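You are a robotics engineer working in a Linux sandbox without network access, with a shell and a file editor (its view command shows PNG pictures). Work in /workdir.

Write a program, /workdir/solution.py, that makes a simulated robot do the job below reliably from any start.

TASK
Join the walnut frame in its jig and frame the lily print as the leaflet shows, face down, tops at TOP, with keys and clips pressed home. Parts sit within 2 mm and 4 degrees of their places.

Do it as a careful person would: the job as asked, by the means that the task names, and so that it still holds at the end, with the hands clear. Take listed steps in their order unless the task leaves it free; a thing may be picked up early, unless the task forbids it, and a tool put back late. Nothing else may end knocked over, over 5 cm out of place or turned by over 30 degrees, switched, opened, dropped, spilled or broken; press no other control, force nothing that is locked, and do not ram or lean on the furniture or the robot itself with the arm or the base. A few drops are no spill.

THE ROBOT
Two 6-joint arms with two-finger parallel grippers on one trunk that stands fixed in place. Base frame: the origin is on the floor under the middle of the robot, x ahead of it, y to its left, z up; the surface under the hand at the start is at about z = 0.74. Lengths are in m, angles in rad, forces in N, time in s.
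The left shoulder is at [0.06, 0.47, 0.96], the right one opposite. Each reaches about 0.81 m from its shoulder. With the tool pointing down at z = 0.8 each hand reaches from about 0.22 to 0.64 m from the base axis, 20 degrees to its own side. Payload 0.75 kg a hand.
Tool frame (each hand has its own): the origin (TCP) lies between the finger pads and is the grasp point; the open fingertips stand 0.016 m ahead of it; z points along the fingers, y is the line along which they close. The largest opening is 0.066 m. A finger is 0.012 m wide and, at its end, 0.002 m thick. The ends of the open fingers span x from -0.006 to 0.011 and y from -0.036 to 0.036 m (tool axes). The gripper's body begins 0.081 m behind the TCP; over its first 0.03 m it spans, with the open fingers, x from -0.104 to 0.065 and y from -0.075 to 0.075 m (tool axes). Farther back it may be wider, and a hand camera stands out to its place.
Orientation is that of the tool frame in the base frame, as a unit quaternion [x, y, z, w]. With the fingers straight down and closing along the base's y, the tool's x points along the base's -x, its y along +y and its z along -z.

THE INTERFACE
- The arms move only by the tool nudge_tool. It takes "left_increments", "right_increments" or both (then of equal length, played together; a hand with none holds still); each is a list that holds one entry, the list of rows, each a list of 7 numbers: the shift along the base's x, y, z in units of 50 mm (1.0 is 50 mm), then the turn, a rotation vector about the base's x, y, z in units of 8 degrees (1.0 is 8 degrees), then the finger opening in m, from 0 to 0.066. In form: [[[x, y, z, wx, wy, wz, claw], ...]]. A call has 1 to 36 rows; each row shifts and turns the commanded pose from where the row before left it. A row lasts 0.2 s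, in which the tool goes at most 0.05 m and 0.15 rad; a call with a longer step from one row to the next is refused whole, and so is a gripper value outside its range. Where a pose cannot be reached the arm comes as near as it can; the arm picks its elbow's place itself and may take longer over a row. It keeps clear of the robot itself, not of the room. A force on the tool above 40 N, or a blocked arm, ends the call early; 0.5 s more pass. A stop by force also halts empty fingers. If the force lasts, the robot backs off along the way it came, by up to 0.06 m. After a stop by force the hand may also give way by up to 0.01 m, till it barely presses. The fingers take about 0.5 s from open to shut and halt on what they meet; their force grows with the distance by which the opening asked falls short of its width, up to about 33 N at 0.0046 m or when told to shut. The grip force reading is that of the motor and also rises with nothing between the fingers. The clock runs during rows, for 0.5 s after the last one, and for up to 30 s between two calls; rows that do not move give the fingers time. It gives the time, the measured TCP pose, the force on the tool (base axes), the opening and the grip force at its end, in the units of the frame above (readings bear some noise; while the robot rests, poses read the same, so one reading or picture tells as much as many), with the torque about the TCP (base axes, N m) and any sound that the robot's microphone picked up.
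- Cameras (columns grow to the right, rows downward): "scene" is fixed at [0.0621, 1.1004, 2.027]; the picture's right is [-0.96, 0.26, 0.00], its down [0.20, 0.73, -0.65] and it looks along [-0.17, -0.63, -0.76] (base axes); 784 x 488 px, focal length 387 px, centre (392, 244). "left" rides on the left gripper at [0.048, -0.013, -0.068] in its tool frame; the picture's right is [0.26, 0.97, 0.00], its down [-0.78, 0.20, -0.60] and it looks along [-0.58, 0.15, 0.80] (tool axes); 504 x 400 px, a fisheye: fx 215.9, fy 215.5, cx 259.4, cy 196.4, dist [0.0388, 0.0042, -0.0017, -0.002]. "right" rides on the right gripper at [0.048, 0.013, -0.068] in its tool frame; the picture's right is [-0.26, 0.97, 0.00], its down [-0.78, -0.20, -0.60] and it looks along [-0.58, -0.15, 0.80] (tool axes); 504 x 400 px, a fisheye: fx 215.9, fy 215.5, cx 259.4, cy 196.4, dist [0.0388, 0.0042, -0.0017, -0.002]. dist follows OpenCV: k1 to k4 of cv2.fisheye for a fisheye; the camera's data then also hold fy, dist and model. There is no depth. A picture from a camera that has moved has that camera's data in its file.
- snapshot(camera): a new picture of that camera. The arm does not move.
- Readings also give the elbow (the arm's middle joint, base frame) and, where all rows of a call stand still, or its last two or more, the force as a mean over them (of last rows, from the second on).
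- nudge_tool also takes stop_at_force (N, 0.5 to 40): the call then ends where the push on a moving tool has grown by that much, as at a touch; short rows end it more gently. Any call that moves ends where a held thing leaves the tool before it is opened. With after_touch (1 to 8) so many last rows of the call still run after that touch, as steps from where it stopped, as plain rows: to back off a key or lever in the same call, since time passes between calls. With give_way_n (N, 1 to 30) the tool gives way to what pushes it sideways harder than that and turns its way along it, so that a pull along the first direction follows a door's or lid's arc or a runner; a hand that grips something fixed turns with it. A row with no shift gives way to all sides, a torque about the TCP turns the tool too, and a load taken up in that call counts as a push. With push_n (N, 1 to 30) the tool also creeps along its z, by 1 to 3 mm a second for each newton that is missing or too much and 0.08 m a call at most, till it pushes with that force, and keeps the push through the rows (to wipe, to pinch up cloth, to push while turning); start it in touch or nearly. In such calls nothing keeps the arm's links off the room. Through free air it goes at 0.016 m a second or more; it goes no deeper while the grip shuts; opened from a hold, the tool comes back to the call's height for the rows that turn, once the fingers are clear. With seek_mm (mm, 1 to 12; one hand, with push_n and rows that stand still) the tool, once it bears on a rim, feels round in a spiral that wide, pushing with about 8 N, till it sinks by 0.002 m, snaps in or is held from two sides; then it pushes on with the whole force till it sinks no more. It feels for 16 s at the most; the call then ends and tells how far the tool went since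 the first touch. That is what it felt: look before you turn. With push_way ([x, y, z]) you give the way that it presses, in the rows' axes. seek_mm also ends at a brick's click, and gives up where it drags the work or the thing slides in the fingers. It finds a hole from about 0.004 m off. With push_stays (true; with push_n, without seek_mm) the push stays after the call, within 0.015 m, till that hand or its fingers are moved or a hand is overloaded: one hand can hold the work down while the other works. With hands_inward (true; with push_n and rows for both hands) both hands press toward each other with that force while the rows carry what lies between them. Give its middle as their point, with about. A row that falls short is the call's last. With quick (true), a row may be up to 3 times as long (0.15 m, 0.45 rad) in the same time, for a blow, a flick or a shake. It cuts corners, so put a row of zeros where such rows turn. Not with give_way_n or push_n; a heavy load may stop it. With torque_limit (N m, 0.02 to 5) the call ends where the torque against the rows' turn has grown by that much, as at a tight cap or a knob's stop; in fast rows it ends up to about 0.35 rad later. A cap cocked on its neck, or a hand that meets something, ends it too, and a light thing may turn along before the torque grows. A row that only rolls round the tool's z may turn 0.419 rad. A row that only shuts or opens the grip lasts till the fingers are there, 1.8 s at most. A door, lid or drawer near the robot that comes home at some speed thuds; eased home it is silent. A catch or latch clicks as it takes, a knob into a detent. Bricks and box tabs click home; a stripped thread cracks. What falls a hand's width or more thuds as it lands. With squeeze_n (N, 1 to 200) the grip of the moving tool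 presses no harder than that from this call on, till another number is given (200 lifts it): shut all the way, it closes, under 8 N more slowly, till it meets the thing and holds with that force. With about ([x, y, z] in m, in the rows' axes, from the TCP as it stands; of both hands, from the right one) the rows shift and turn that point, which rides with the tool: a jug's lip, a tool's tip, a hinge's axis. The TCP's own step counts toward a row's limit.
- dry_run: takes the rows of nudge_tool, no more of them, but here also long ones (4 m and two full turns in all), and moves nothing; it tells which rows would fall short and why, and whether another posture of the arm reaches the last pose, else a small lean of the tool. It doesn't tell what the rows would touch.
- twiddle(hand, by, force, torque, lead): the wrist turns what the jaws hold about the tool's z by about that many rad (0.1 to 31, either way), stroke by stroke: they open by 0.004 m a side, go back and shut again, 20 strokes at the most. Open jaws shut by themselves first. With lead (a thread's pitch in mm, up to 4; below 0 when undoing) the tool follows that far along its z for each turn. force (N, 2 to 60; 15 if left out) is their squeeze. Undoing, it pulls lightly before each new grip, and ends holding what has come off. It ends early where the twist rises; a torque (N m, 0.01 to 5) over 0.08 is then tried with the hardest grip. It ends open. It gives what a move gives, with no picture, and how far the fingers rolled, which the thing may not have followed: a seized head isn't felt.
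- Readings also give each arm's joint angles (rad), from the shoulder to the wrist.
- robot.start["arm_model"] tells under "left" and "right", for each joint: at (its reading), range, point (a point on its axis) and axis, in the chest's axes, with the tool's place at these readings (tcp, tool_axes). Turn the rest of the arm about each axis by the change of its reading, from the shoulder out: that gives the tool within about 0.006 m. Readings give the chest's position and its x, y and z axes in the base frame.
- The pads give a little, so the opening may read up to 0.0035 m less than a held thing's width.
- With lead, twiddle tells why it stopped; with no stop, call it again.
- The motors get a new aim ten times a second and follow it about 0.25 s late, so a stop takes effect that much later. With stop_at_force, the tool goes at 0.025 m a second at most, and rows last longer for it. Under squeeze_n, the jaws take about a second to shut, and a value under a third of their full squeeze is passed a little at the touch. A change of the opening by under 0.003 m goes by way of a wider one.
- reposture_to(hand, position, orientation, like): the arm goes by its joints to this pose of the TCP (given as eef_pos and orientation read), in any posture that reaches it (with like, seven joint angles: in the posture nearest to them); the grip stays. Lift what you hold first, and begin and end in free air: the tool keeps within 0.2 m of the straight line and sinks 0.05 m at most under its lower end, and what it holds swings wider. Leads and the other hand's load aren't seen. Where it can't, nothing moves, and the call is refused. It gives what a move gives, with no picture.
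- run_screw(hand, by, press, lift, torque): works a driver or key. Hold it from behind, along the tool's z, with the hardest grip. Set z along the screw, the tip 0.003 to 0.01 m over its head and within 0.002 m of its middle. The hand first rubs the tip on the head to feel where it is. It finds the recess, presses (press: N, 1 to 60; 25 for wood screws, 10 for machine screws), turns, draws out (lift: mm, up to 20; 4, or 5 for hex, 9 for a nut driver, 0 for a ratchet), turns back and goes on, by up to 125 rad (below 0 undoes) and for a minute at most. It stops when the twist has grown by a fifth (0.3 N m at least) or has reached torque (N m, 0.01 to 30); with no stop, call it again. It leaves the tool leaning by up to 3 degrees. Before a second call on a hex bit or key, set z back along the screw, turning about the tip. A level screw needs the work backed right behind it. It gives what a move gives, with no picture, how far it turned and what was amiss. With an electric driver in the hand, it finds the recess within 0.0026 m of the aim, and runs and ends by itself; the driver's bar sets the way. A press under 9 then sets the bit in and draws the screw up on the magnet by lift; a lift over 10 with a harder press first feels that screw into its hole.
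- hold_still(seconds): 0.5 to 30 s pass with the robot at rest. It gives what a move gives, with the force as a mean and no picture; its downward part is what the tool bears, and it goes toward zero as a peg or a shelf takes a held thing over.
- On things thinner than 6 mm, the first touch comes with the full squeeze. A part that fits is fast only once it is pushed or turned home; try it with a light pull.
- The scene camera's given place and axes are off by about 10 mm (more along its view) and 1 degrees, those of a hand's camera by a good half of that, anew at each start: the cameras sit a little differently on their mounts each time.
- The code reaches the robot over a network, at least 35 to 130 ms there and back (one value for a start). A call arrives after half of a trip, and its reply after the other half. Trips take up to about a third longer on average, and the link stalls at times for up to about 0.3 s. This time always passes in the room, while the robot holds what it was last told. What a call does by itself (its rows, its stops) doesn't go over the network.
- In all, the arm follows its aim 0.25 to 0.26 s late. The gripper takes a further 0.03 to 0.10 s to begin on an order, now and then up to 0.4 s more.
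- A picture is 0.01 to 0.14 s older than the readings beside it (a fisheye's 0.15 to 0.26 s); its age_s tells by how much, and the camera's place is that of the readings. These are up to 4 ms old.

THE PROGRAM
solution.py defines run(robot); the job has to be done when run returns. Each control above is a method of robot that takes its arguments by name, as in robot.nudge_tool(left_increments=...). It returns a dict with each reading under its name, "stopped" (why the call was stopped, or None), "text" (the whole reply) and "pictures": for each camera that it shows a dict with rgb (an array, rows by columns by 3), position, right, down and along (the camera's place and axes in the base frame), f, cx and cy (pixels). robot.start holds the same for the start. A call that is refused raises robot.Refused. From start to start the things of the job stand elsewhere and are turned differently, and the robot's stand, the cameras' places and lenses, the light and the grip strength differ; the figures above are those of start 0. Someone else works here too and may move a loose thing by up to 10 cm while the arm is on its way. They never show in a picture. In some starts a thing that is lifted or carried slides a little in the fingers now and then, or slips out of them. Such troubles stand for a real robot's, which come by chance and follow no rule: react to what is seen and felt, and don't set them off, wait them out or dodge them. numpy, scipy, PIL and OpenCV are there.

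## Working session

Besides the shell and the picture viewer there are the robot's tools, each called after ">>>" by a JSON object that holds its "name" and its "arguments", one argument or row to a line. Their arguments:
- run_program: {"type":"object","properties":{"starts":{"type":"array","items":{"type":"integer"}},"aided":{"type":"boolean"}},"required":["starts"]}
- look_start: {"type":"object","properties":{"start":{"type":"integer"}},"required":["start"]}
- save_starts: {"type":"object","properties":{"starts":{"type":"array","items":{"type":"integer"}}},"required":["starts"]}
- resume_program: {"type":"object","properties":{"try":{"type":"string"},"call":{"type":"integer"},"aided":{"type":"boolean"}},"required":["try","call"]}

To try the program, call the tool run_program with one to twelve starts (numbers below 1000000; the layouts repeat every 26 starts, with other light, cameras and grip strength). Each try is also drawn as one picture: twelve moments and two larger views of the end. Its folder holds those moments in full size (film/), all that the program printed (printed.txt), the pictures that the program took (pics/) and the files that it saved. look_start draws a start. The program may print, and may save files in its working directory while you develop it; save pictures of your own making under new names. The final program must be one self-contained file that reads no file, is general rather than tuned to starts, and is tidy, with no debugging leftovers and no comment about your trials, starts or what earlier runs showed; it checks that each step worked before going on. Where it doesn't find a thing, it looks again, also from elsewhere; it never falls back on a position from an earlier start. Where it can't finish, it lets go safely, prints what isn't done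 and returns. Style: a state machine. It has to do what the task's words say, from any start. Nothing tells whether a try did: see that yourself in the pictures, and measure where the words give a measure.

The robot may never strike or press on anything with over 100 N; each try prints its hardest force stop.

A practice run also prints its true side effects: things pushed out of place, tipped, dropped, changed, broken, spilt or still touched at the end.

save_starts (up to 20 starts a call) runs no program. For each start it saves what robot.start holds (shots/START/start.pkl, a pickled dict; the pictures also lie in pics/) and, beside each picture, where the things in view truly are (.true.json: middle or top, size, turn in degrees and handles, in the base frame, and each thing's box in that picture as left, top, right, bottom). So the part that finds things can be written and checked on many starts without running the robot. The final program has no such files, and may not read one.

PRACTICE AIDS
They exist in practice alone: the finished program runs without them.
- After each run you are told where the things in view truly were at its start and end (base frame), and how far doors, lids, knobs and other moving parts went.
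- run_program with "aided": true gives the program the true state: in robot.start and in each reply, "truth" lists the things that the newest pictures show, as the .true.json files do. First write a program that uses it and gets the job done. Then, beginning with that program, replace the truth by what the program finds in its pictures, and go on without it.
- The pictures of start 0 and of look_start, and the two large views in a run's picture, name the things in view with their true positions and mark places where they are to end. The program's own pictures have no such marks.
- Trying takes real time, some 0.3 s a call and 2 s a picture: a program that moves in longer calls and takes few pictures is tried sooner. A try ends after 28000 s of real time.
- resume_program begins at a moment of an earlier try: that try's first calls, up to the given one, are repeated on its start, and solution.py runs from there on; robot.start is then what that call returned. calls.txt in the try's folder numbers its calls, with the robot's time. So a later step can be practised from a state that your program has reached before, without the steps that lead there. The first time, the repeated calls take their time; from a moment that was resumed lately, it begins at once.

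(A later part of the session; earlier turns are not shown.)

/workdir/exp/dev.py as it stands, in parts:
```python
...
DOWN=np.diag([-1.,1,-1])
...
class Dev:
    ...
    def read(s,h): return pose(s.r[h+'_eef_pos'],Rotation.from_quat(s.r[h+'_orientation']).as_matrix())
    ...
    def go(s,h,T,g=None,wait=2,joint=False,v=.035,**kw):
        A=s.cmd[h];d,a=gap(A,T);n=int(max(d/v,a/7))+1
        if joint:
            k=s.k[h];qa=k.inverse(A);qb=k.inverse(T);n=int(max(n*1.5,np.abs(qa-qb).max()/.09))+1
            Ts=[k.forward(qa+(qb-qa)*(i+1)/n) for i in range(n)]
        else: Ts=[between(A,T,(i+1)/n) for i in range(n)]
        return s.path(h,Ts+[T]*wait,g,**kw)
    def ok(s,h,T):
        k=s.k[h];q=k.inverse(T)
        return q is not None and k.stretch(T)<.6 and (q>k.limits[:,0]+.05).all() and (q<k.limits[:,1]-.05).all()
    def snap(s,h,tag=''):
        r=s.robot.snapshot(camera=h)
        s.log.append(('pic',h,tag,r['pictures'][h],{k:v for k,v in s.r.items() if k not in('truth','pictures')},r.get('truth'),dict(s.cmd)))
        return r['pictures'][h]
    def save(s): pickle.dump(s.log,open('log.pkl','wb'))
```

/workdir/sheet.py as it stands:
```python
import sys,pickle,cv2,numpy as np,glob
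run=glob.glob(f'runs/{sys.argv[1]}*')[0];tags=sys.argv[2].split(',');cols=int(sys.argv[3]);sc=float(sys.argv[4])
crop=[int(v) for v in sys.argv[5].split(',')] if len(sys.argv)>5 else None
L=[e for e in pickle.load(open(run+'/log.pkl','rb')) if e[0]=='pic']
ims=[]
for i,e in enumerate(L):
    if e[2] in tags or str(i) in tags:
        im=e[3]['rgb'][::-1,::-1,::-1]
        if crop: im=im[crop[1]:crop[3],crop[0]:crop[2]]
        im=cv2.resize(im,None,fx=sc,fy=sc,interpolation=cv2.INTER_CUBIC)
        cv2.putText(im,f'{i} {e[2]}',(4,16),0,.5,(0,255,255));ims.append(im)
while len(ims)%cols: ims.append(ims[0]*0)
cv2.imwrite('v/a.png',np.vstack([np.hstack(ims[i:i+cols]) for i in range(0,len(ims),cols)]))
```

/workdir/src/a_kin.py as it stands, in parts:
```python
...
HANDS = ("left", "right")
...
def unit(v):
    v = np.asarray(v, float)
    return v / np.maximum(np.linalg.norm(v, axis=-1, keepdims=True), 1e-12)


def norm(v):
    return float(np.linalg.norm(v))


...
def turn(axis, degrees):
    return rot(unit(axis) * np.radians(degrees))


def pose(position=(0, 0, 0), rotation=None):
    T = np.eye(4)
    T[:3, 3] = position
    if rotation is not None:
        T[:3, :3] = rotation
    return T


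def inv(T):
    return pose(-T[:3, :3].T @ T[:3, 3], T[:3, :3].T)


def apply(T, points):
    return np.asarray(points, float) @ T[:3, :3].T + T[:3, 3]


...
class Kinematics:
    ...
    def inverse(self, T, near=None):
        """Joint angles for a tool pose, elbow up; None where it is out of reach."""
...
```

>>> {"name": "run_program", "arguments": {
  "starts": [4],
  "aided": true
}}

```text
start 4: the program ran to its end; ended at 122 s after 71 calls; force stops 0; side effects: none; picture: runs/005_start4/film.png
truly, at the start (base frame, m): mitred rail middle [0.495, -0.241, 0.763], turned 0.0 degrees; mitred rail middle [0.501, -0.309, 0.763], turned -178.0 degrees; mitred rail middle [0.553, -0.499, 0.752], turned 13.0 degrees; mitred rail middle [0.57, -0.394, 0.763], turned 162.0 degrees; acrylic pane middle [0.497, 0.299, 0.831], turned -90.0 degrees; lily pond print middle [0.56, 0.299, 0.831], turned -90.0 degrees; hardboard back middle [0.626, 0.299, 0.831], turned -90.0 degrees; dovetail key middle [0.362, 0.42, 0.748], turned 24.0 degrees; retaining clip middle [0.37, 0.38, 0.758], turned 57.0 degrees; dovetail key middle [0.314, 0.345, 0.748], turned -143.0 degrees; retaining clip middle [0.428, 0.324, 0.761], turned -90.0 degrees; dovetail key middle [0.315, 0.247, 0.748], turned 153.0 degrees; retaining clip middle [0.428, 0.274, 0.761], turned -90.0 degrees; dovetail key middle [0.358, 0.193, 0.759], turned -115.0 degrees; retaining clip middle [0.481, 0.158, 0.745], turned 137.0 degrees; squaring jig middle [0.5, -0.016, 0.755], turned -90.0 degrees
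truly, at the end (base frame, m): mitred rail middle [0.495, -0.241, 0.763], turned 0.0 degrees; mitred rail middle [0.501, -0.309, 0.763], turned -178.0 degrees; mitred rail middle [0.553, -0.499, 0.752], turned 13.0 degrees; mitred rail middle [0.57, -0.394, 0.763], turned 162.0 degrees; acrylic pane middle [0.497, 0.299, 0.831], turned -90.0 degrees; lily pond print middle [0.56, 0.299, 0.831], turned -90.0 degrees; hardboard back middle [0.626, 0.299, 0.831], turned -90.0 degrees; dovetail key middle [0.362, 0.42, 0.748], turned 24.0 degrees; retaining clip middle [0.37, 0.38, 0.758], turned 57.0 degrees; dovetail key middle [0.314, 0.345, 0.748], turned -143.0 degrees; retaining clip middle [0.428, 0.324, 0.761], turned -90.0 degrees; dovetail key middle [0.315, 0.247, 0.748], turned 153.0 degrees; retaining clip middle [0.428, 0.274, 0.761], turned -90.0 degrees; dovetail key middle [0.358, 0.193, 0.759], turned -115.0 degrees; retaining clip middle [0.481, 0.158, 0.745], turned 137.0 degrees; squaring jig middle [0.469, -0.025, 0.755], turned -96.0 degrees
sked; the commanded pose now lies on the row's line, as far along as the tool got
touch r 76.0 cmd [ 0.42  -0.085  0.75 ] err [-2.7 -5.  23.4] [-6.  4. -2.] q [0.817 0.827 1.253 0.    1.068 0.819] F None [0.15, -0.26, 0.05] 0.0 26.4
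: [0.2388, -0.2774, 1.1225]
right joints allow a turn about the tool's z of: [2.094, -3.84]
chest position: [0.0001, 0.0, 0.9597]
chest axes: [[1.0, 0.0, 0.0], [0.0, 1.0, 0.0], [0.0, 0.0, 1.0]]
stopped in row 10 (right hand): the force on the tool changed by as much as was asked; the commanded pose now lies on the row's line, as far along as the tool got
still r 77.2 cmd [ 0.42  -0.085  0.75 ] err [-2.7 -4.8 23.4] [-6.  4. -4.] q [0.817 0.827 1.253 0.    1.068 0.819] F [-3.27, -3.52, 0.15] [0.02, -0.14, 0.03] 0.0 25.8
up r 78.5 cmd [ 0.4173 -0.0898  0.7774] err [-0.9 -0.7 -4. ] [-2.  4. -0.] q [0.817 0.827 1.253 0.    1.075 0.819] F [-1.03, -1.84, -2.06] [0.14, -0.24, 0.08] 0.0 26.3
push r 80.3 cmd [ 0.4053 -0.0898  0.7774] err [ 2.9 -2.7 -4.2] [-4.  2. -4.] q [ 0.826  0.805  1.297 -0.002  1.052  0.834] F [12.42, 11.24, -2.71] [-0.25, 0.16, 0.03] 0.0 25.6
push r 82.1 cmd [ 0.3933 -0.0898  0.7774] err [ 8.4 -4.1 -4. ] [ -2.  -4. -12.] q [ 0.834  0.784  1.339 -0.003  1.025  0.852] F [15.08, 12.76, -4.77] [-0.18, 0.16, -0.04] 0.0 25.7
push r 83.9 cmd [ 0.3813 -0.0898  0.7774] err [12.  -6.5 -2.4] [ -0.  -8. -18.] q [ 0.845  0.756  1.389 -0.007  1.     0.871] F [15.33, 11.6, -4.73] [-0.19, 0.19, -0.01] 0.0 25.0
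push r 85.7 cmd [ 0.3693 -0.0898  0.7774] err [15.1 -7.2 -1.2] [ -0. -12. -24.] q [ 0.859  0.735  1.426 -0.009  0.983  0.892] F [15.27, 10.59, -3.68] [-0.22, 0.13, -0.02] 0.0 26.0
push r 87.5 cmd [ 0.3573 -0.0898  0.7774] err [17.3 -7.7  0.4] [  2. -14. -28.] q [ 0.874  0.71   1.47  -0.01   0.96   0.911] F [15.08, 9.44, -2.38] [-0.19, 0.14, 0.01] 0.0 26.0
push r 89.3 cmd [ 0.3453 -0.0898  0.7774] err [16.8 -8.4  0.3] [  2. -14. -28.] q [ 0.894  0.688  1.513 -0.012  0.939  0.93 ] F [13.47, 8.41, -2.57] [0.02, -0.02, -0.03] 0.0 25.7
[{'name': 'squaring jig', 'centre': [0.47, -0.024, 0.755], 'size': [0.27, 0.27, 0.03], 'yaw': -96.0, 'tilt': 0, 'foot_top_z': [0.74, 0.77]}]
 r 91.8 cmd [ 0.4053 -0.0898  0.7774] err [-1.1  0.9  3.6] [ 6. -6.  0.] q [ 0.836  0.782  1.312 -0.002  1.047  0.84 ] F [-9.44, -10.18, 2.26] [0.16, -0.23, 0.03] 0.0 26.3
 r 93.8 cmd [ 0.4053 -0.0898  0.8774] err [ -1.8  -0.2 -12.7] [-14.  14.   2.] q [0.836 0.67  1.216 0.    1.283 0.836] F [0.82, 1.18, -6.19] [0.16, -0.22, 0.01] 0.0662 0.0
128.8327875137329
```

```bash
cd /workdir && head -42 runs/005_start4/printed.txt | sed 's/cmd \[[^]]*\]//; s/  */ /g'; python3 sheet.py 005 grip 4 1.0
```

```text
 r 3.2 err [-1.6 -1. 2.5] [11. 7. 5.] q [ 0.78 0.586 1.44 -0.07 0.862 0.29 ] F [-0.61, -0.47, 3.27] [-0.13, 0.21, -0.03] 0.0661 0.0
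hold r 5.8 err [-1.9 -1.4 1.8] [10. 9. 7.] q [ 0.78 0.586 1.442 -0.07 0.86 0.29 ] F [0.32, 0.23, 3.58] [-0.11, 0.24, -0.04] 0.0661 0.1
hold r 16.4 err [-2.2 -2.2 0. ] [6. 8. 6.] q [ 0.778 0.588 1.443 -0.072 0.86 0.29 ] F [-0.24, -0.3, 2.63] [-0.13, 0.19, -0.06] 0.0661 0.0
1 r 17.8 err [-2.9 -2.9 -0.2] [ 5. 10. 6.] q [ 0.778 0.588 1.443 -0.072 0.86 0.29 ] F [-2.69, -2.53, 2.18] [-0.03, 0.14, 0.02] 0.0661 0.0
2 r 19.2 err [-3.7 -3.6 -0.2] [ 5. 10. 6.] q [ 0.778 0.588 1.443 -0.072 0.86 0.29 ] F [-9.27, -8.82, 0.54] [0.26, -0.14, 0.01] 0.0661 0.0
4 r 20.6 err [-3.7 -3.4 -0.3] [ 5. 10. 6.] q [ 0.778 0.595 1.431 -0.072 0.866 0.29 ] F [-9.58, -9.35, 0.43] [0.21, -0.14, 0.02] 0.0661 0.1
8 r 22.0 err [-4. -3.8 -1. ] [4. 9. 4.] q [ 0.778 0.609 1.41 -0.072 0.876 0.29 ] F [-9.33, -9.53, 0.79] [0.22, -0.21, 0.01] 0.0661 0.1
7 r 23.4 err [-3.1 -3. -0.9] [4. 9. 4.] q [ 0.778 0.609 1.408 -0.072 0.876 0.29 ] F [-4.26, -4.15, 0.64] [0.16, -0.12, -0.01] 0.0661 0.1
6 r 24.8 err [-2.4 -2.3 -1. ] [4. 9. 4.] q [ 0.778 0.609 1.408 -0.072 0.876 0.29 ] F [-3.47, -3.74, 0.62] [0.15, -0.07, -0.01] 0.0661 0.1
4 r 26.1 err [-1.4 -1.7 -1.9] [ 3. 11. 4.] q [ 0.778 0.609 1.412 -0.072 0.876 0.29 ] F [5.0, 5.07, 1.3] [-0.16, 0.21, -0.03] 0.0661 0.0
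0 r 27.6 err [-2.9 -3.1 -9.2] [-6. 23. 5.] q [ 0.778 0.609 1.438 -0.072 0.864 0.291] F [9.55, 9.26, -1.92] [-0.11, 0.23, -0.05] 0.0661 0.0
-8 r 28.9 err [ -3. -3.3 -10.7] [-8. 23. 5.] q [ 0.778 0.586 1.482 -0.072 0.845 0.291] F [10.97, 10.72, -3.72] [-0.15, 0.24, -0.06] 0.0661 0.1
0 r 30.3 err [-4.1 -3.9 -2.3] [ 3. 11. 4.] q [ 0.778 0.586 1.454 -0.072 0.855 0.291] F [-7.14, -7.32, -0.71] [0.23, -0.14, -0.01] 0.0661 0.0
1 r 31.7 err [-3.2 -4.4 -2.2] [ 3. 11. 2.] q [ 0.778 0.586 1.452 -0.072 0.855 0.293] F [-6.24, -6.86, -0.2] [0.25, -0.11, -0.03] 0.0661 0.0
2 r 33.1 err [-2.7 -4.4 -1.6] [ 3. 11. 2.] q [ 0.782 0.586 1.45 -0.072 0.859 0.295] F [-7.41, -8.16, 0.12] [0.28, -0.2, -0.01] 0.0661 0.2
4 r 34.5 err [-2.6 -4.2 -1.5] [ 4. 10. 2.] q [ 0.785 0.588 1.45 -0.073 0.859 0.3 ] F [-5.65, -6.2, -0.33] [0.28, -0.1, -0.02] 0.0661 0.1
8 r 35.9 err [-2.6 -3.9 -1.6] [ 5. 12. 2.] q [ 0.794 0.588 1.449 -0.077 0.859 0.311] F [-7.27, -7.33, 0.09] [0.2, -0.08, -0.06] 0.0661 0.2
7 r 37.3 err [-3.3 -3.1 -1.5] [ 4. 10. 2.] q [ 0.794 0.588 1.449 -0.077 0.86 0.311] F [-5.74, -6.04, -0.28] [0.25, -0.13, -0.02] 0.0661 0.1
6 r 38.7 err [-3.9 -2.3 -1.4] [ 4. 10. 2.] q [ 0.794 0.588 1.447 -0.077 0.86 0.311] F [-6.53, -6.41, -0.46] [0.25, -0.18, -0.02] 0.0661 0.1
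4 r 40.1 err [-3.9 -2.2 -1.1] [4. 9. 4.] q [ 0.791 0.588 1.447 -0.077 0.86 0.305] F [-5.79, -5.43, 0.52] [0.04, -0.02, 0.01] 0.0661 0.1
0 r 41.5 err [-4.2 -1.6 -1.1] [3. 9. 5.] q [ 0.784 0.588 1.447 -0.075 0.86 0.297] F [-3.39, -3.19, 0.65] [-0.09, -0.06, 0.02] 0.0661 0.1
-8 r 42.9 err [-3.5 -2.3 -0.8] [2. 9. 1.] q [ 0.764 0.588 1.445 -0.07 0.86 0.278] F [-5.34, -4.81, -0.01] [0.05, -0.15, 0.04] 0.0661 0.0
0 r 44.3 err [-3. -2.9 -1. ] [ 5. 12. 4.] q [ 0.778 0.588 1.445 -0.07 0.86 0.291] F [-3.18, -3.74, -0.2] [0.17, -0.05, -0.04] 0.0661 0.0
1 r 45.7 err [-3. -2.8 -1.9] [ 5. 12. 4.] q [ 0.778 0.588 1.445 -0.07 0.86 0.291] F [-3.25, -3.39, -0.19] [0.16, -0.01, 0.0] 0.0661 0.0
2 r 47.1 err [-3.2 -3. -3. ] [ 3. 11. 4.] q [ 0.778 0.588 1.445 -0.07 0.864 0.291] F [-4.62, -4.59, -0.74] [0.18, -0.08, 0.03] 0.0661 0.1
4 r 48.5 err [-3.4 -3.3 -5. ] [ 2. 15. 4.] q [ 0.778 0.588 1.443 -0.072 0.867 0.291] F [-2.59, -3.29, -1.83] [0.19, -0.1, -0.01] 0.0661 0.2
8 r 49.9 err [-4.2 -4.5 -8.7] [-6. 22. 3.] q [ 0.778 0.588 1.442 -0.072 0.878 0.291] F [-2.39, -2.6, -3.33] [0.2, -0.14, -0.01] 0.0661 0.0
7 r 51.3 err [-4.1 -4.4 -7.3] [-5. 20. 3.] q [ 0.778 0.588 1.442 -0.072 0.878 0.291] F [-0.85, -1.16, -2.43] [-0.07, 0.16, -0.04] 0.0661 0.1
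6 r 52.7 err [-4. -4.3 -6.2] [-5. 20. 3.] q [ 0.78 0.588 1.442 -0.072 0.878 0.291] F [1.21, 0.92, -0.68] [-0.19, 0.24, -0.05] 0.0661 0.0
4 r 54.1 err [-3.5 -3.4 -3.9] [-2. 16. 3.] q [ 0.78 0.588 1.442 -0.072 0.873 0.291] F [0.93, 0.02, -0.03] [-0.12, 0.22, -0.02] 0.0661 0.1
0 r 55.5 err [-2.1 -2. 0.5] [ 6. 10. 4.] q [ 0.78 0.588 1.442 -0.072 0.862 0.291] F [2.0, 1.37, 2.64] [-0.16, 0.25, -0.04] 0.0661 0.2
-8 r 56.9 err [-0.8 -0.8 4.6] [11. 5. 3.] q [ 0.78 0.597 1.443 -0.072 0.846 0.293] F [1.59, 1.27, 4.28] [-0.15, 0.25, -0.05] 0.0661 0.1
0 r 58.3 err [-2.6 -2.6 -4.2] [ 3. 13. 2.] q [ 0.78 0.597 1.443 -0.072 0.86 0.293] F [-0.87, -1.25, -0.95] [0.25, -0.15, 0.01] 0.0661 0.0
51.68725109100342
g r 59.9 err [-2.6 -2.5 -4.1] [ 3. 13. 2.] q [ 0.78 0.595 1.442 -0.072 0.86 0.293] F [-1.21, -1.67, -1.32] [0.18, -0.15, 0.01] 0.0661 0.0
g r 61.8 err [-3.2 -2. -3.7] [ 4. 16. 2.] q [ 0.78 0.595 1.443 -0.068 0.86 0.293] F [1.28, 1.35, -0.83] [-0.01, -0.11, 0.01] 0.0501 0.1
g r 63.7 err [-2.4 -2.7 -3.8] [ 1. 13. 2.] q [ 0.78 0.595 1.443 -0.075 0.86 0.297] F [3.26, 2.85, -0.09] [-0.11, 0.19, -0.07] 0.0351 0.1
g r 65.7 err [-3.1 -2.4 -3.9] [ 3. 13. 2.] q [ 0.78 0.595 1.443 -0.07 0.86 0.295] F [1.88, 1.97, -0.84] [0.0, -0.11, 0.03] 0.0203 0.0
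g r 67.5 err [-2.9 -2.5 -3.7] [ 3. 14. -1.] q [ 0.78 0.595 1.443 -0.073 0.86 0.3 ] F [0.21, 0.05, -0.84] [0.11, -0.18, 0.04] 0.0121 0.0
g r 69.4 err [-3.8 -1.6 -3.5] [ 5. 18. 6.] q [ 0.78 0.595 1.443 -0.065 0.86 0.286] F [-1.79, -1.48, -0.96] [0.06, -0.18, 0.0] 0.006 0.1
g r 71.3 err [-3.1 -2.2 -3.6] [ 2. 13. 8.] q [ 0.78 0.595 1.443 -0.072 0.86 0.29 ] F [2.41, 2.67, -0.22] [-0.1, 0.2, -0.06] 0.0 26.2
 r 73.4 err [-3. -5. 0.4] [ 0. 0. -2.] q [0.817 0.775 1.255 0. 1.114 0.819] F [-9.91, -10.51, 1.78] [0.14, -0.24, 0.03] 0.0 25.8
```

View /workdir/v/a.png

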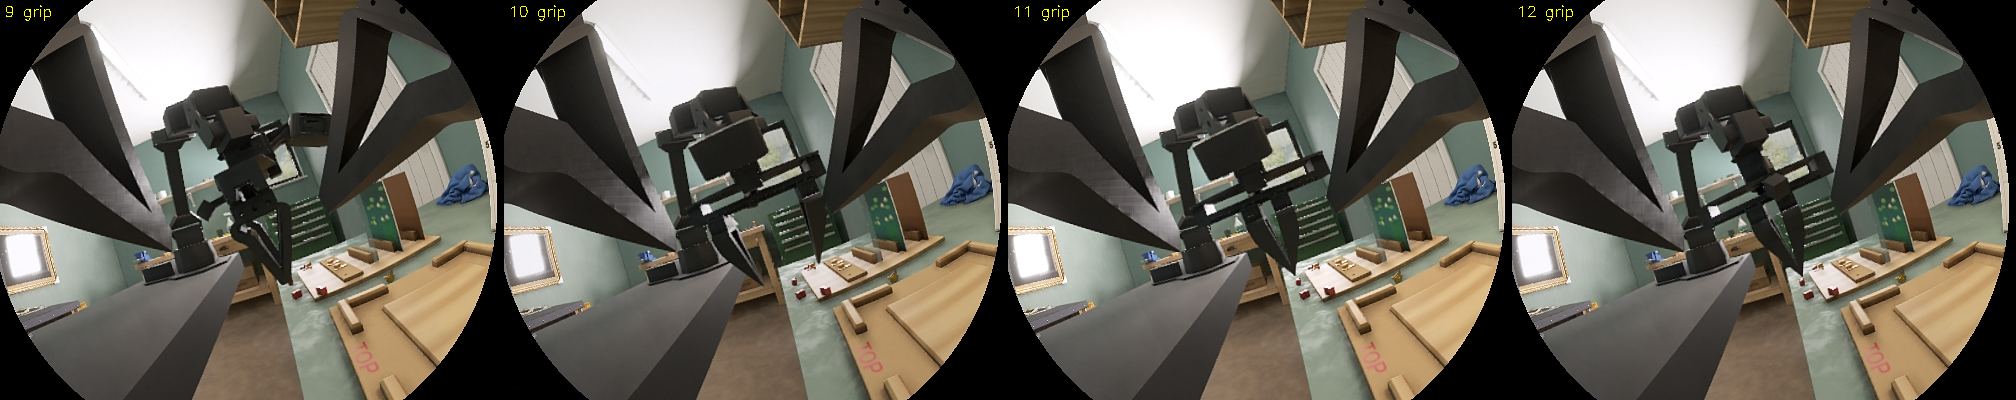

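```bash
cd /workdir && cat > tools.py <<'E'
exec(open('/workdir/src/a_kin.py').read())
import pickle,glob,json
np.set_printoptions(precision=2,suppress=True,linewidth=200)
KK=np.array([215.9,215.5,259.4,196.4]);DD=np.array([0.0388,0.0042,-0.0017,-0.002])
def proj(P,K=KK,D=DD):
    P=np.atleast_2d(P);r=np.hypot(P[:,0],P[:,1])+1e-12;t=np.arctan2(r,P[:,2]);t2=np.minimum(t,1.45)**2
    td=t*(1+t2*(D[0]+t2*(D[1]+t2*(D[2]+t2*D[3]))))
    return P[:,:2]*(td/r)[:,None]*K[:2]+K[2:]
def unproj(uv,K=KK,D=DD):
    m=(np.atleast_2d(uv)-K[2:])/K[:2];td=np.hypot(*m.T)+1e-12;t=td.copy()
    for _ in range(8):
        t2=t*t;t=td/(1+t2*(D[0]+t2*(D[1]+t2*(D[2]+t2*D[3]))))
    return np.c_[m*(np.sin(t)/td)[:,None],np.cos(t)]
def campose(p):
    u,_,v=np.linalg.svd(np.column_stack([p['right'],p['down'],p['along']]));return pose(p['position'],u@v)
def pics(run): return [e for e in pickle.load(open(glob.glob(f'/workdir/runs/{run}*')[0]+'/log.pkl','rb')) if e[0]=='pic']
def up(rgb,sc): return cv2.resize(np.ascontiguousarray(rgb[:,:,::-1]),None,fx=sc,fy=sc,interpolation=cv2.INTER_CUBIC)
def drawseg(im,C,segs,sc,col=(0,255,0)):
    for a,b in segs:
        P=apply(inv(C),np.linspace(a,b,12));uv=(proj(P)+.5)*sc-.5
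        if (P[:,2]>0).all(): cv2.polylines(im,[np.round(uv*16).astype(np.int32)],False,col,1,cv2.LINE_AA,4)
def loop(pts): pts=np.array(pts,float);return [(pts[i],pts[(i+1)%len(pts)]) for i in range(len(pts))]
def grid(ims,cols,f='v/a.png'):
    ims=list(ims)
    while len(ims)%cols: ims.append(ims[0]*0)
    cv2.imwrite('/workdir/'+f,np.vstack([np.hstack(ims[i:i+cols]) for i in range(0,len(ims),cols)]))
def ortho(rgb,C,T,xr,yr,res):
    xs=np.arange(xr[0],xr[1],res);ys=np.arange(yr[1],yr[0],-res);G=np.stack(np.meshgrid(xs,ys),-1).reshape(-1,2)
    uv=proj(apply(inv(C)@T,np.c_[G,np.zeros(len(G))])).reshape(len(ys),len(xs),2).astype(np.float32)
    return cv2.remap(np.ascontiguousarray(rgb[:,:,::-1]),uv[...,0],uv[...,1],cv2.INTER_CUBIC)
E
cat > t2.py <<'E'
from tools import *
L=pics('004');ims=[]
sq=lambda c,a,b,z:loop([[c[0]+i*a,c[1]+j*b,z] for i,j in[(1,1),(1,-1),(-1,-1),(-1,1)]])
for i in (11,12,40,36):
    p=L[i][3];C=campose(p);im=up(p['rgb'],1.7)
    drawseg(im,C,sq((.5,-.016),.135,.135,.758)+sq((.5,-.016),.135,.135,.74)+sq((.5,-.016),.1075,.1075,.758)+sq((.495,-.331),.13,.12,.751)+sq((.495,.299),.155,.11,.751),1.7)
    ims.append(im)
grid(ims,2)
E
python3 t2.py
```

```text
(no output)
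```

View /workdir/v/a.png

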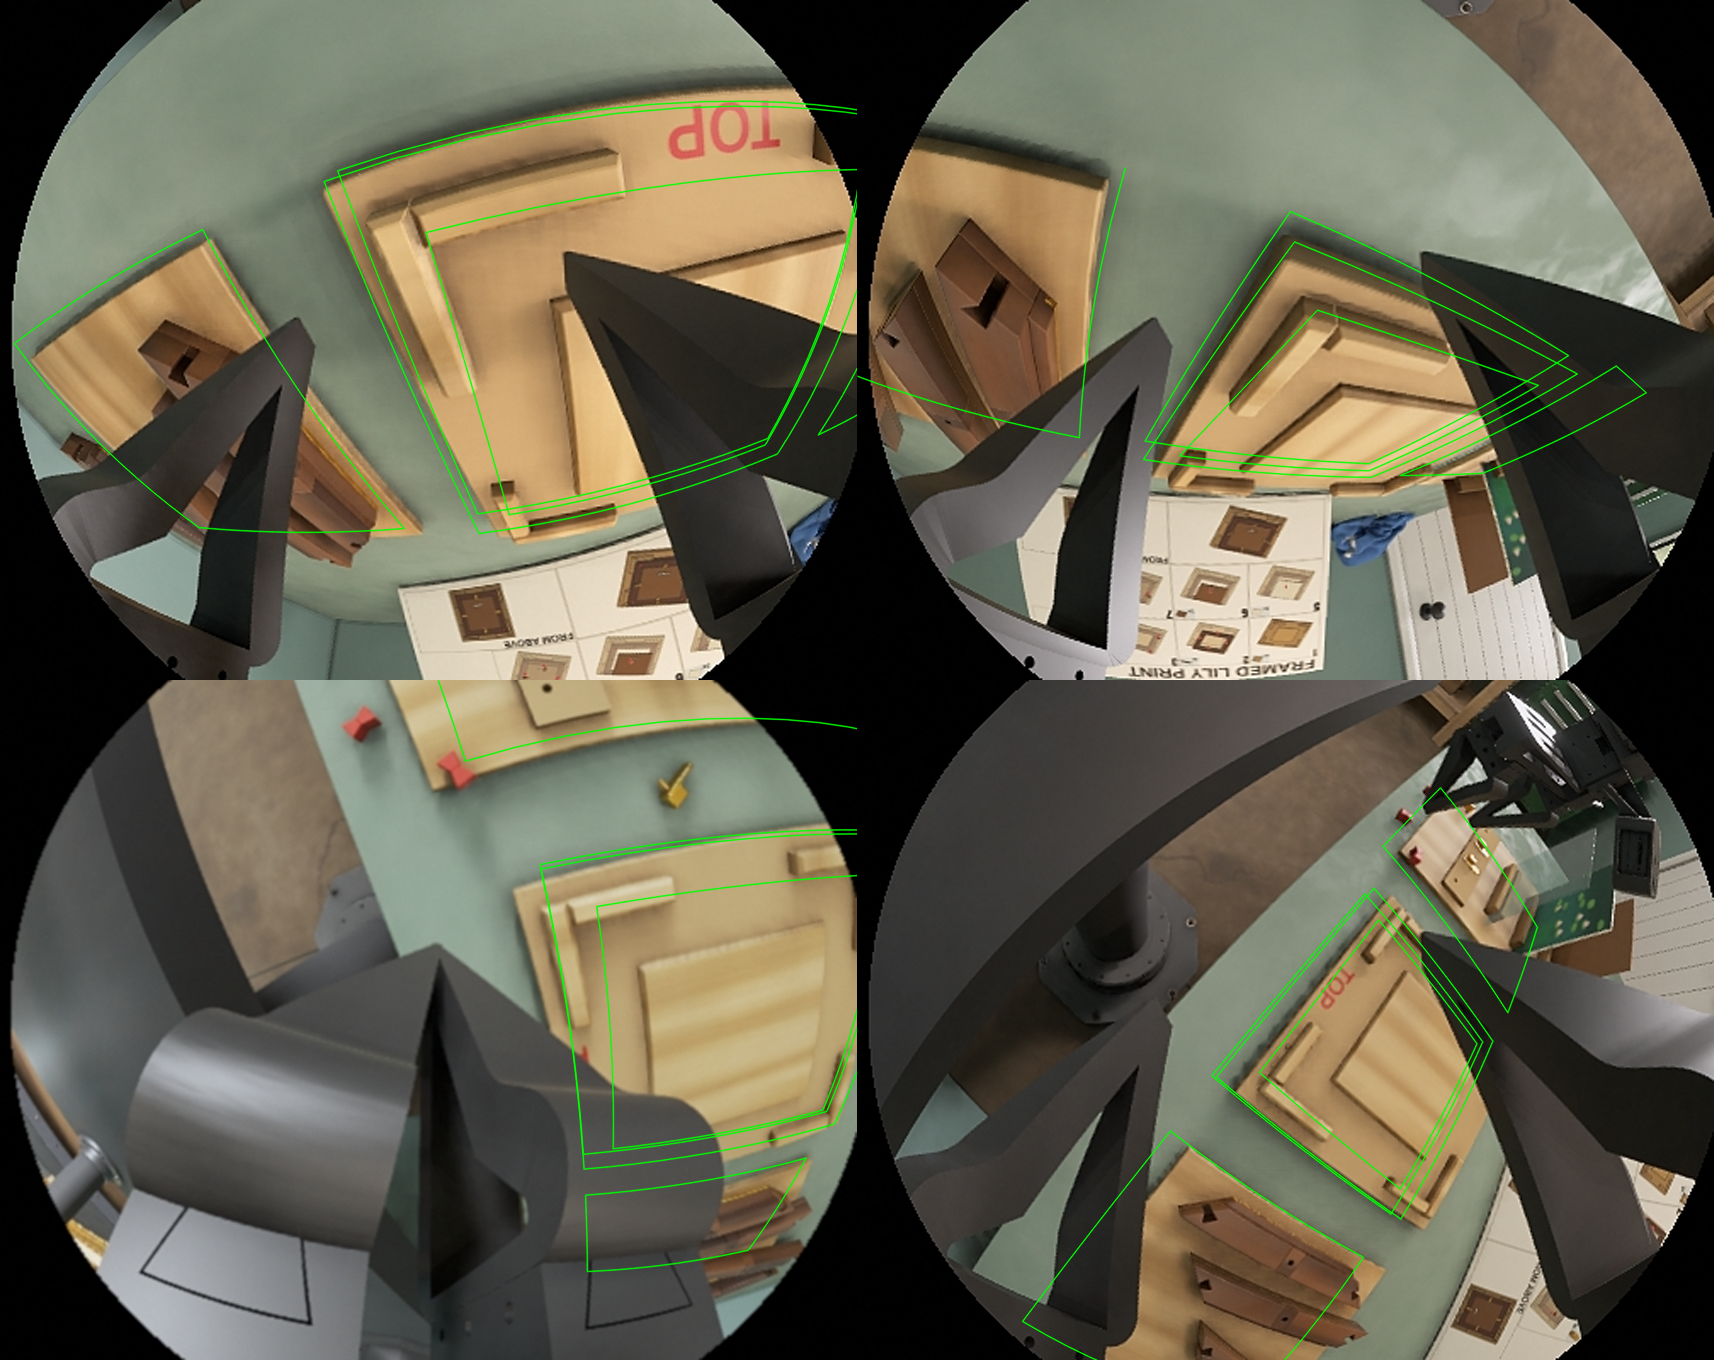

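```bash
cd /workdir && cat > exp/e3.py <<'E'
def run(robot):
    D=Dev(robot);t0=time.time();print(t0)
    rng=np.random.default_rng(1)
    J=[t for t in robot.start['truth'] if t['name']=='acrylic pane'][0]['centre'];J=np.array([J[0],J[1]-.315,.76])
    D.go('left',pose([.3,.3,1.0],turn(Y,-20)@DOWN),joint=True,wait=0)
    for h,s in(('right',1),('left',-1)):
        n=0;Ts=[]
        while len(Ts)<14:
            az=s*45+rng.uniform(-70,70);tilt=rng.uniform(0,45);yaw=rng.uniform(-90,140)*s
            R=turn(turn(Z,az)@Y,-tilt)@turn(Z,yaw)@DOWN
            look=R@unit([-.45,0,.85])
            if look[2]>-.6: continue
            d=rng.uniform(.15,.26);c=J+np.r_[rng.uniform(-.08,.03),rng.uniform(-.05,.05),0]-look*d
            T=pose(c-R@np.array([.048,0,-.068]),R)
            if T[2,3]<.82 or not D.ok(h,T) or abs(D.k[h].inverse(T)[3])>1.3: continue
            if (apply(T,[[-.11,.08,-.08],[-.11,-.08,-.08],[.07,.08,-.08],[.07,-.08,-.08]])[:,1]>J[1]+.2).any(): continue
            Ts.append(T)
        Ts.sort(key=lambda T:D.k[h].inverse(T)[5])
        if h=='left': D.go(h,pose([.33,.08,.98],DOWN),joint=True,wait=0)
        for T in Ts:
            D.go(h,T,joint=True,v=.05);D.snap(h,'cal')
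        D.go(h,pose([.36,J[1]-s*.05,.9],turn(Z,s*30)@turn(Y,-10)@DOWN),joint=True,v=.05,wait=0)
        for g in (.066,.04,.02,.008):
            D.go(h,D.cmd[h],g,wait=2);D.snap(h,'fing')
        if h=='right': D.go(h,pose([.3,-.35,.95],DOWN),joint=True,wait=0)
    D.save();print(time.time()-t0)
E
cat src/a_kin.py exp/dev.py exp/e3.py > solution.py
```

```text
(no output)
```

>>> {"name": "run_program", "arguments": {
  "starts": [0,3,4],
  "aided": true
}}

```text
start 0: the program ran to its end; ended at 115 s after 77 calls; force stops 0; side effects: none; picture: runs/006_start0/film.png
truly, at the start (base frame, m): mitred rail middle [0.516, -0.542, 0.752], turned -23.0 degrees; mitred rail middle [0.549, -0.291, 0.763], turned -174.0 degrees; mitred rail middle [0.515, -0.412, 0.763], turned -13.0 degrees; mitred rail middle [0.501, -0.471, 0.763], turned -13.0 degrees; acrylic pane middle [0.497, 0.249, 0.831], turned -90.0 degrees; lily pond print middle [0.56, 0.249, 0.831], turned -90.0 degrees; hardboard back middle [0.626, 0.249, 0.831], turned -90.0 degrees; dovetail key middle [0.325, 0.35, 0.748], turned 138.0 degrees; retaining clip middle [0.445, 0.31, 0.761], turned 69.0 degrees; dovetail key middle [0.342, 0.278, 0.759], turned -57.0 degrees; retaining clip middle [0.428, 0.274, 0.761], turned -90.0 degrees; dovetail key middle [0.325, 0.229, 0.748], turned -126.0 degrees; retaining clip middle [0.428, 0.224, 0.761], turned -90.0 degrees; dovetail key middle [0.406, 0.143, 0.759], turned 131.0 degrees; retaining clip middle [0.465, 0.154, 0.758], turned -23.0 degrees; squaring jig middle [0.5, -0.066, 0.755], turned -90.0 degrees
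truly, at the end (base frame, m): mitred rail middle [0.516, -0.542, 0.752], turned -23.0 degrees; mitred rail middle [0.549, -0.291, 0.763], turned -174.0 degrees; mitred rail middle [0.515, -0.412, 0.763], turned -13.0 degrees; mitred rail middle [0.501, -0.471, 0.763], turned -13.0 degrees; acrylic pane middle [0.497, 0.249, 0.831], turned -90.0 degrees; lily pond print middle [0.56, 0.249, 0.831], turned -90.0 degrees; hardboard back middle [0.626, 0.249, 0.831], turned -90.0 degrees; retaining clip middle [0.445, 0.31, 0.761], turned 69.0 degrees; retaining clip middle [0.428, 0.274, 0.761], turned -90.0 degrees; dovetail key middle [0.325, 0.229, 0.748], turned -126.0 degrees; retaining clip middle [0.428, 0.224, 0.761], turned -90.0 degrees; dovetail key middle [0.406, 0.143, 0.759], turned 131.0 degrees; retaining clip middle [0.465, 0.154, 0.758], turned -23.0 degrees; squaring jig middle [0.5, -0.066, 0.755], turned -90.0 degrees; moulding board middle [0.521, -0.383, 0.745], turned -103.0 degrees; sheet board middle [0.495, 0.249, 0.756], turned -90.0 degrees
1797947069.347192
145.66734409332275

start 3: the program ran to its end; ended at 125 s after 77 calls; force stops 0; side effects: none; picture: runs/006_start3/film.png
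truly, at the start (base frame, m): mitred rail middle [0.413, -0.275, 0.763], turned -2.0 degrees; mitred rail middle [0.411, -0.334, 0.763], turned -2.0 degrees; mitred rail middle [0.408, -0.394, 0.763], turned -2.0 degrees; mitred rail middle [0.452, -0.484, 0.763], turned 167.0 degrees; acrylic pane middle [0.459, 0.254, 0.831], turned -89.0 degrees; lily pond print middle [0.523, 0.255, 0.831], turned -89.0 degrees; hardboard back middle [0.589, 0.256, 0.831], turned -89.0 degrees; dovetail key middle [0.332, 0.327, 0.759], turned -44.0 degrees; retaining clip middle [0.419, 0.383, 0.745], turned 67.0 degrees; dovetail key middle [0.265, 0.267, 0.748], turned 143.0 degrees; retaining clip middle [0.391, 0.278, 0.761], turned -89.0 degrees; dovetail key middle [0.333, 0.227, 0.759], turned -44.0 degrees; retaining clip middle [0.345, 0.19, 0.758], turned 69.0 degrees; dovetail key middle [0.286, 0.108, 0.748], turned -139.0 degrees; retaining clip middle [0.347, 0.11, 0.747], turned -126.0 degrees; squaring jig middle [0.45, -0.066, 0.755], turned -90.0 degrees
truly, at the end (base frame, m): mitred rail middle [0.413, -0.275, 0.763], turned -2.0 degrees; mitred rail middle [0.411, -0.334, 0.763], turned -2.0 degrees; mitred rail middle [0.408, -0.394, 0.763], turned -2.0 degrees; mitred rail middle [0.452, -0.484, 0.763], turned 167.0 degrees; acrylic pane middle [0.459, 0.254, 0.831], turned -89.0 degrees; lily pond print middle [0.523, 0.255, 0.831], turned -89.0 degrees; hardboard back middle [0.589, 0.256, 0.831], turned -89.0 degrees; dovetail key middle [0.332, 0.327, 0.759], turned -44.0 degrees; retaining clip middle [0.419, 0.383, 0.745], turned 67.0 degrees; retaining clip middle [0.391, 0.278, 0.761], turned -89.0 degrees; retaining clip middle [0.345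, 0.19, 0.758], turned 69.0 degrees; dovetail key middle [0.286, 0.108, 0.748], turned -139.0 degrees; retaining clip middle [0.347, 0.11, 0.747], turned -126.0 degrees; squaring jig middle [0.45, -0.066, 0.755], turned -90.0 degrees; moulding board middle [0.41, -0.364, 0.745], turned -92.0 degrees; sheet board middle [0.458, 0.254, 0.756], turned -89.0 degrees
1797947069.4491968
154.45621132850647

start 4: the program ran to its end; ended at 124 s after 77 calls; force stops 0; side effects: none; picture: runs/006_start4/film.png
truly, at the start (base frame, m): mitred rail middle [0.495, -0.241, 0.763], turned 0.0 degrees; mitred rail middle [0.501, -0.309, 0.763], turned -178.0 degrees; mitred rail middle [0.553, -0.499, 0.752], turned 13.0 degrees; mitred rail middle [0.57, -0.394, 0.763], turned 162.0 degrees; acrylic pane middle [0.497, 0.299, 0.831], turned -90.0 degrees; lily pond print middle [0.56, 0.299, 0.831], turned -90.0 degrees; hardboard back middle [0.626, 0.299, 0.831], turned -90.0 degrees; dovetail key middle [0.362, 0.42, 0.748], turned 24.0 degrees; retaining clip middle [0.37, 0.38, 0.758], turned 57.0 degrees; dovetail key middle [0.314, 0.345, 0.748], turned -143.0 degrees; retaining clip middle [0.428, 0.324, 0.761], turned -90.0 degrees; dovetail key middle [0.315, 0.247, 0.748], turned 153.0 degrees; retaining clip middle [0.428, 0.274, 0.761], turned -90.0 degrees; dovetail key middle [0.358, 0.193, 0.759], turned -115.0 degrees; retaining clip middle [0.481, 0.158, 0.745], turned 137.0 degrees; squaring jig middle [0.5, -0.016, 0.755], turned -90.0 degrees
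truly, at the end (base frame, m): mitred rail middle [0.495, -0.241, 0.763], turned 0.0 degrees; mitred rail middle [0.501, -0.309, 0.763], turned -178.0 degrees; mitred rail middle [0.553, -0.499, 0.752], turned 13.0 degrees; mitred rail middle [0.57, -0.394, 0.763], turned 162.0 degrees; acrylic pane middle [0.497, 0.299, 0.831], turned -90.0 degrees; lily pond print middle [0.56, 0.299, 0.831], turned -90.0 degrees; hardboard back middle [0.626, 0.299, 0.831], turned -90.0 degrees; retaining clip middle [0.428, 0.324, 0.761], turned -90.0 degrees; dovetail key middle [0.315, 0.247, 0.748], turned 153.0 degrees; retaining clip middle [0.428, 0.274, 0.761], turned -90.0 degrees; dovetail key middle [0.358, 0.193, 0.759], turned -115.0 degrees; retaining clip middle [0.481, 0.158, 0.745], turned 137.0 degrees; squaring jig middle [0.5, -0.016, 0.755], turned -90.0 degrees; moulding board middle [0.495, -0.331, 0.745], turned -90.0 degrees; sheet board middle [0.495, 0.299, 0.756], turned -90.0 degrees
1797947068.9150448
154.22496438026428
```

```bash
cd /workdir; cat > t2.py <<'E'
from tools import *
L=pics('005');ims=[]
for i in (0,2):
    im=up((255*(L[i][3]['rgb']/255.)**.55).astype(np.uint8),2)
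    for x in range(0,504,50): cv2.line(im,(x*2,200),(x*2,210),(0,0,255));cv2.putText(im,str(x),(x*2,225),0,.4,(0,0,255))
    for y in range(100,400,50): cv2.line(im,(0,y*2),(10,y*2),(0,0,255));cv2.putText(im,str(y),(12,y*2),0,.4,(0,0,255))
    ims.append(im[200:])
grid(ims,2)
E
python3 t2.py
```

```text
(no output)
```

View /workdir/v/a.png

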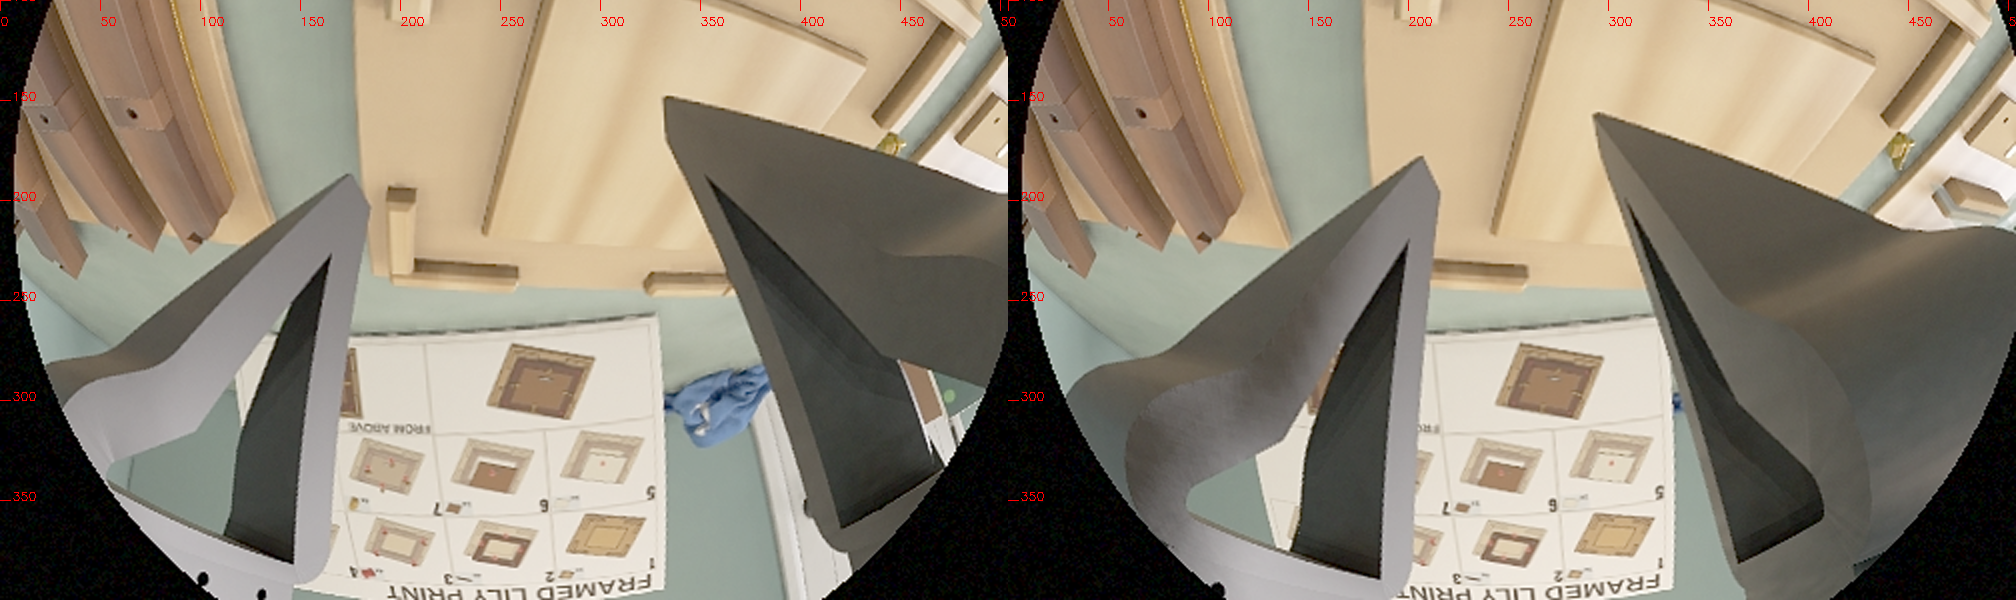

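```bash
cd /workdir && cat >> tools.py <<'E'
from scipy.optimize import least_squares
def prep(rgb): return cv2.GaussianBlur(rgb.astype(np.float32),(0,0),.7)
def search(img,uv,n,reach,minstr=2.5,pol=None):
    s=np.arange(-reach-1,reach+1.01,.5);t=n[:,::-1]*[1,-1];pr=0
    for o in(-1,0,1):
        g=((uv+o*t)[:,None]+s[None,:,None]*n[:,None]).astype(np.float32)
        pr=pr+cv2.remap(img,g[...,0],g[...,1],cv2.INTER_CUBIC,borderMode=cv2.BORDER_REPLICATE)/3
    d=pr[:,2:]-pr[:,:-2];m=np.linalg.norm(d,axis=2)/1.73;s=s[1:-1]
    if pol is not None: m=m*((d.sum(2)*pol[:,None])>=0)
    pk=(m[:,1:-1]>m[:,:-2])&(m[:,1:-1]>=m[:,2:])
    sc=pk*m[:,1:-1]*np.exp(-.5*(s[1:-1]/(reach*.7))**2);k=sc.argmax(1)+1;i=np.arange(len(uv))
    a,b,c=m[i,k-1],m[i,k],m[i,k+1]
    off=s[k]+.25*(a-c)/np.minimum(a-2*b+c,-1e-6)
    return off,np.where((sc.max(1)>0)&(b>minstr),b,0)
def inimg(uv,m=4): return (uv[:,0]>m)&(uv[:,0]<503-m)&(uv[:,1]>m)&(uv[:,1]<399-m)&(np.hypot(uv[:,0]-259.4,uv[:,1]-196.4)<248-m)
def gn(res,x,iters=3,eps=1e-5,prior=None,c=.5):
    for _ in range(iters):
        r=res(x);J=np.stack([(res(x+eps*e)-r)/eps for e in np.eye(len(x))],1)
        w=1/(1+(r/c)**2);H=J.T@(J*w[:,None]);g=J.T@(w*r)
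        if prior is not None: H=H+np.diag(1/prior[1]**2);g=g+(x-prior[0])/prior[1]**2
        x=x-np.linalg.solve(H,g)
    return x,r,H
E
cat > t3.py <<'E'
from tools import *
def mount(e):
    h,p,r=e[1],e[3],e[4]
    return inv(pose(r[h+'_eef_pos'],Rotation.from_quat(r[h+'_orientation']).as_matrix()))@campose(p)
L=pics('005');M=mount(L[0])
for y,pts in((-.033,[(174,187.5),(185,203.5),(165.5,227.5),(147.5,382),(161.5,382.5),(99,316),(86,280),(57.5,274)]),(.033,[(332.5,148.5),(333,170),(353,188),(420.5,364),(487.5,195)])):
    d=unproj(np.array(pts))@M[:3,:3].T;print((M[:3,3]+d*((y-M[1,3])/d[:,1])[:,None])[:,[0,2]].T*1e3)
for h in HANDS:
    Ms=[mount(e) for r in('006_start0','006_start3','006_start4') for e in pics(r) if e[1]==h]
    for s in range(26):
        d=pickle.load(open(f'shots/{s}/start.pkl','rb'));Ms.append(mount((0,h,0,d['pictures'][h],d)))
    print(h,np.mean(Ms[-26:],0)[:3]*1000)
E
python3 t3.py
```

```text
[[  9.44  -0.24   4.31  -8.65 -14.99  13.72  20.92  27.48]
 [  2.66   3.97 -15.43 -64.49 -63.41 -54.16 -49.05 -52.45]]
[[  4.86  -7.22   1.41  -4.36  32.04]
 [ 13.22  15.77 -10.84 -64.52 -55.13]]
left [[ 256.55 -776.   -576.2    47.44]
 [ 966.53  205.45  153.65  -12.89]
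 [  -0.85 -596.33  802.73  -68.41]]
right [[-256.18 -775.88 -576.53   47.13]
 [ 966.63 -205.46 -153.01   12.75]
 [   0.26 -596.49  802.62  -67.08]]
```

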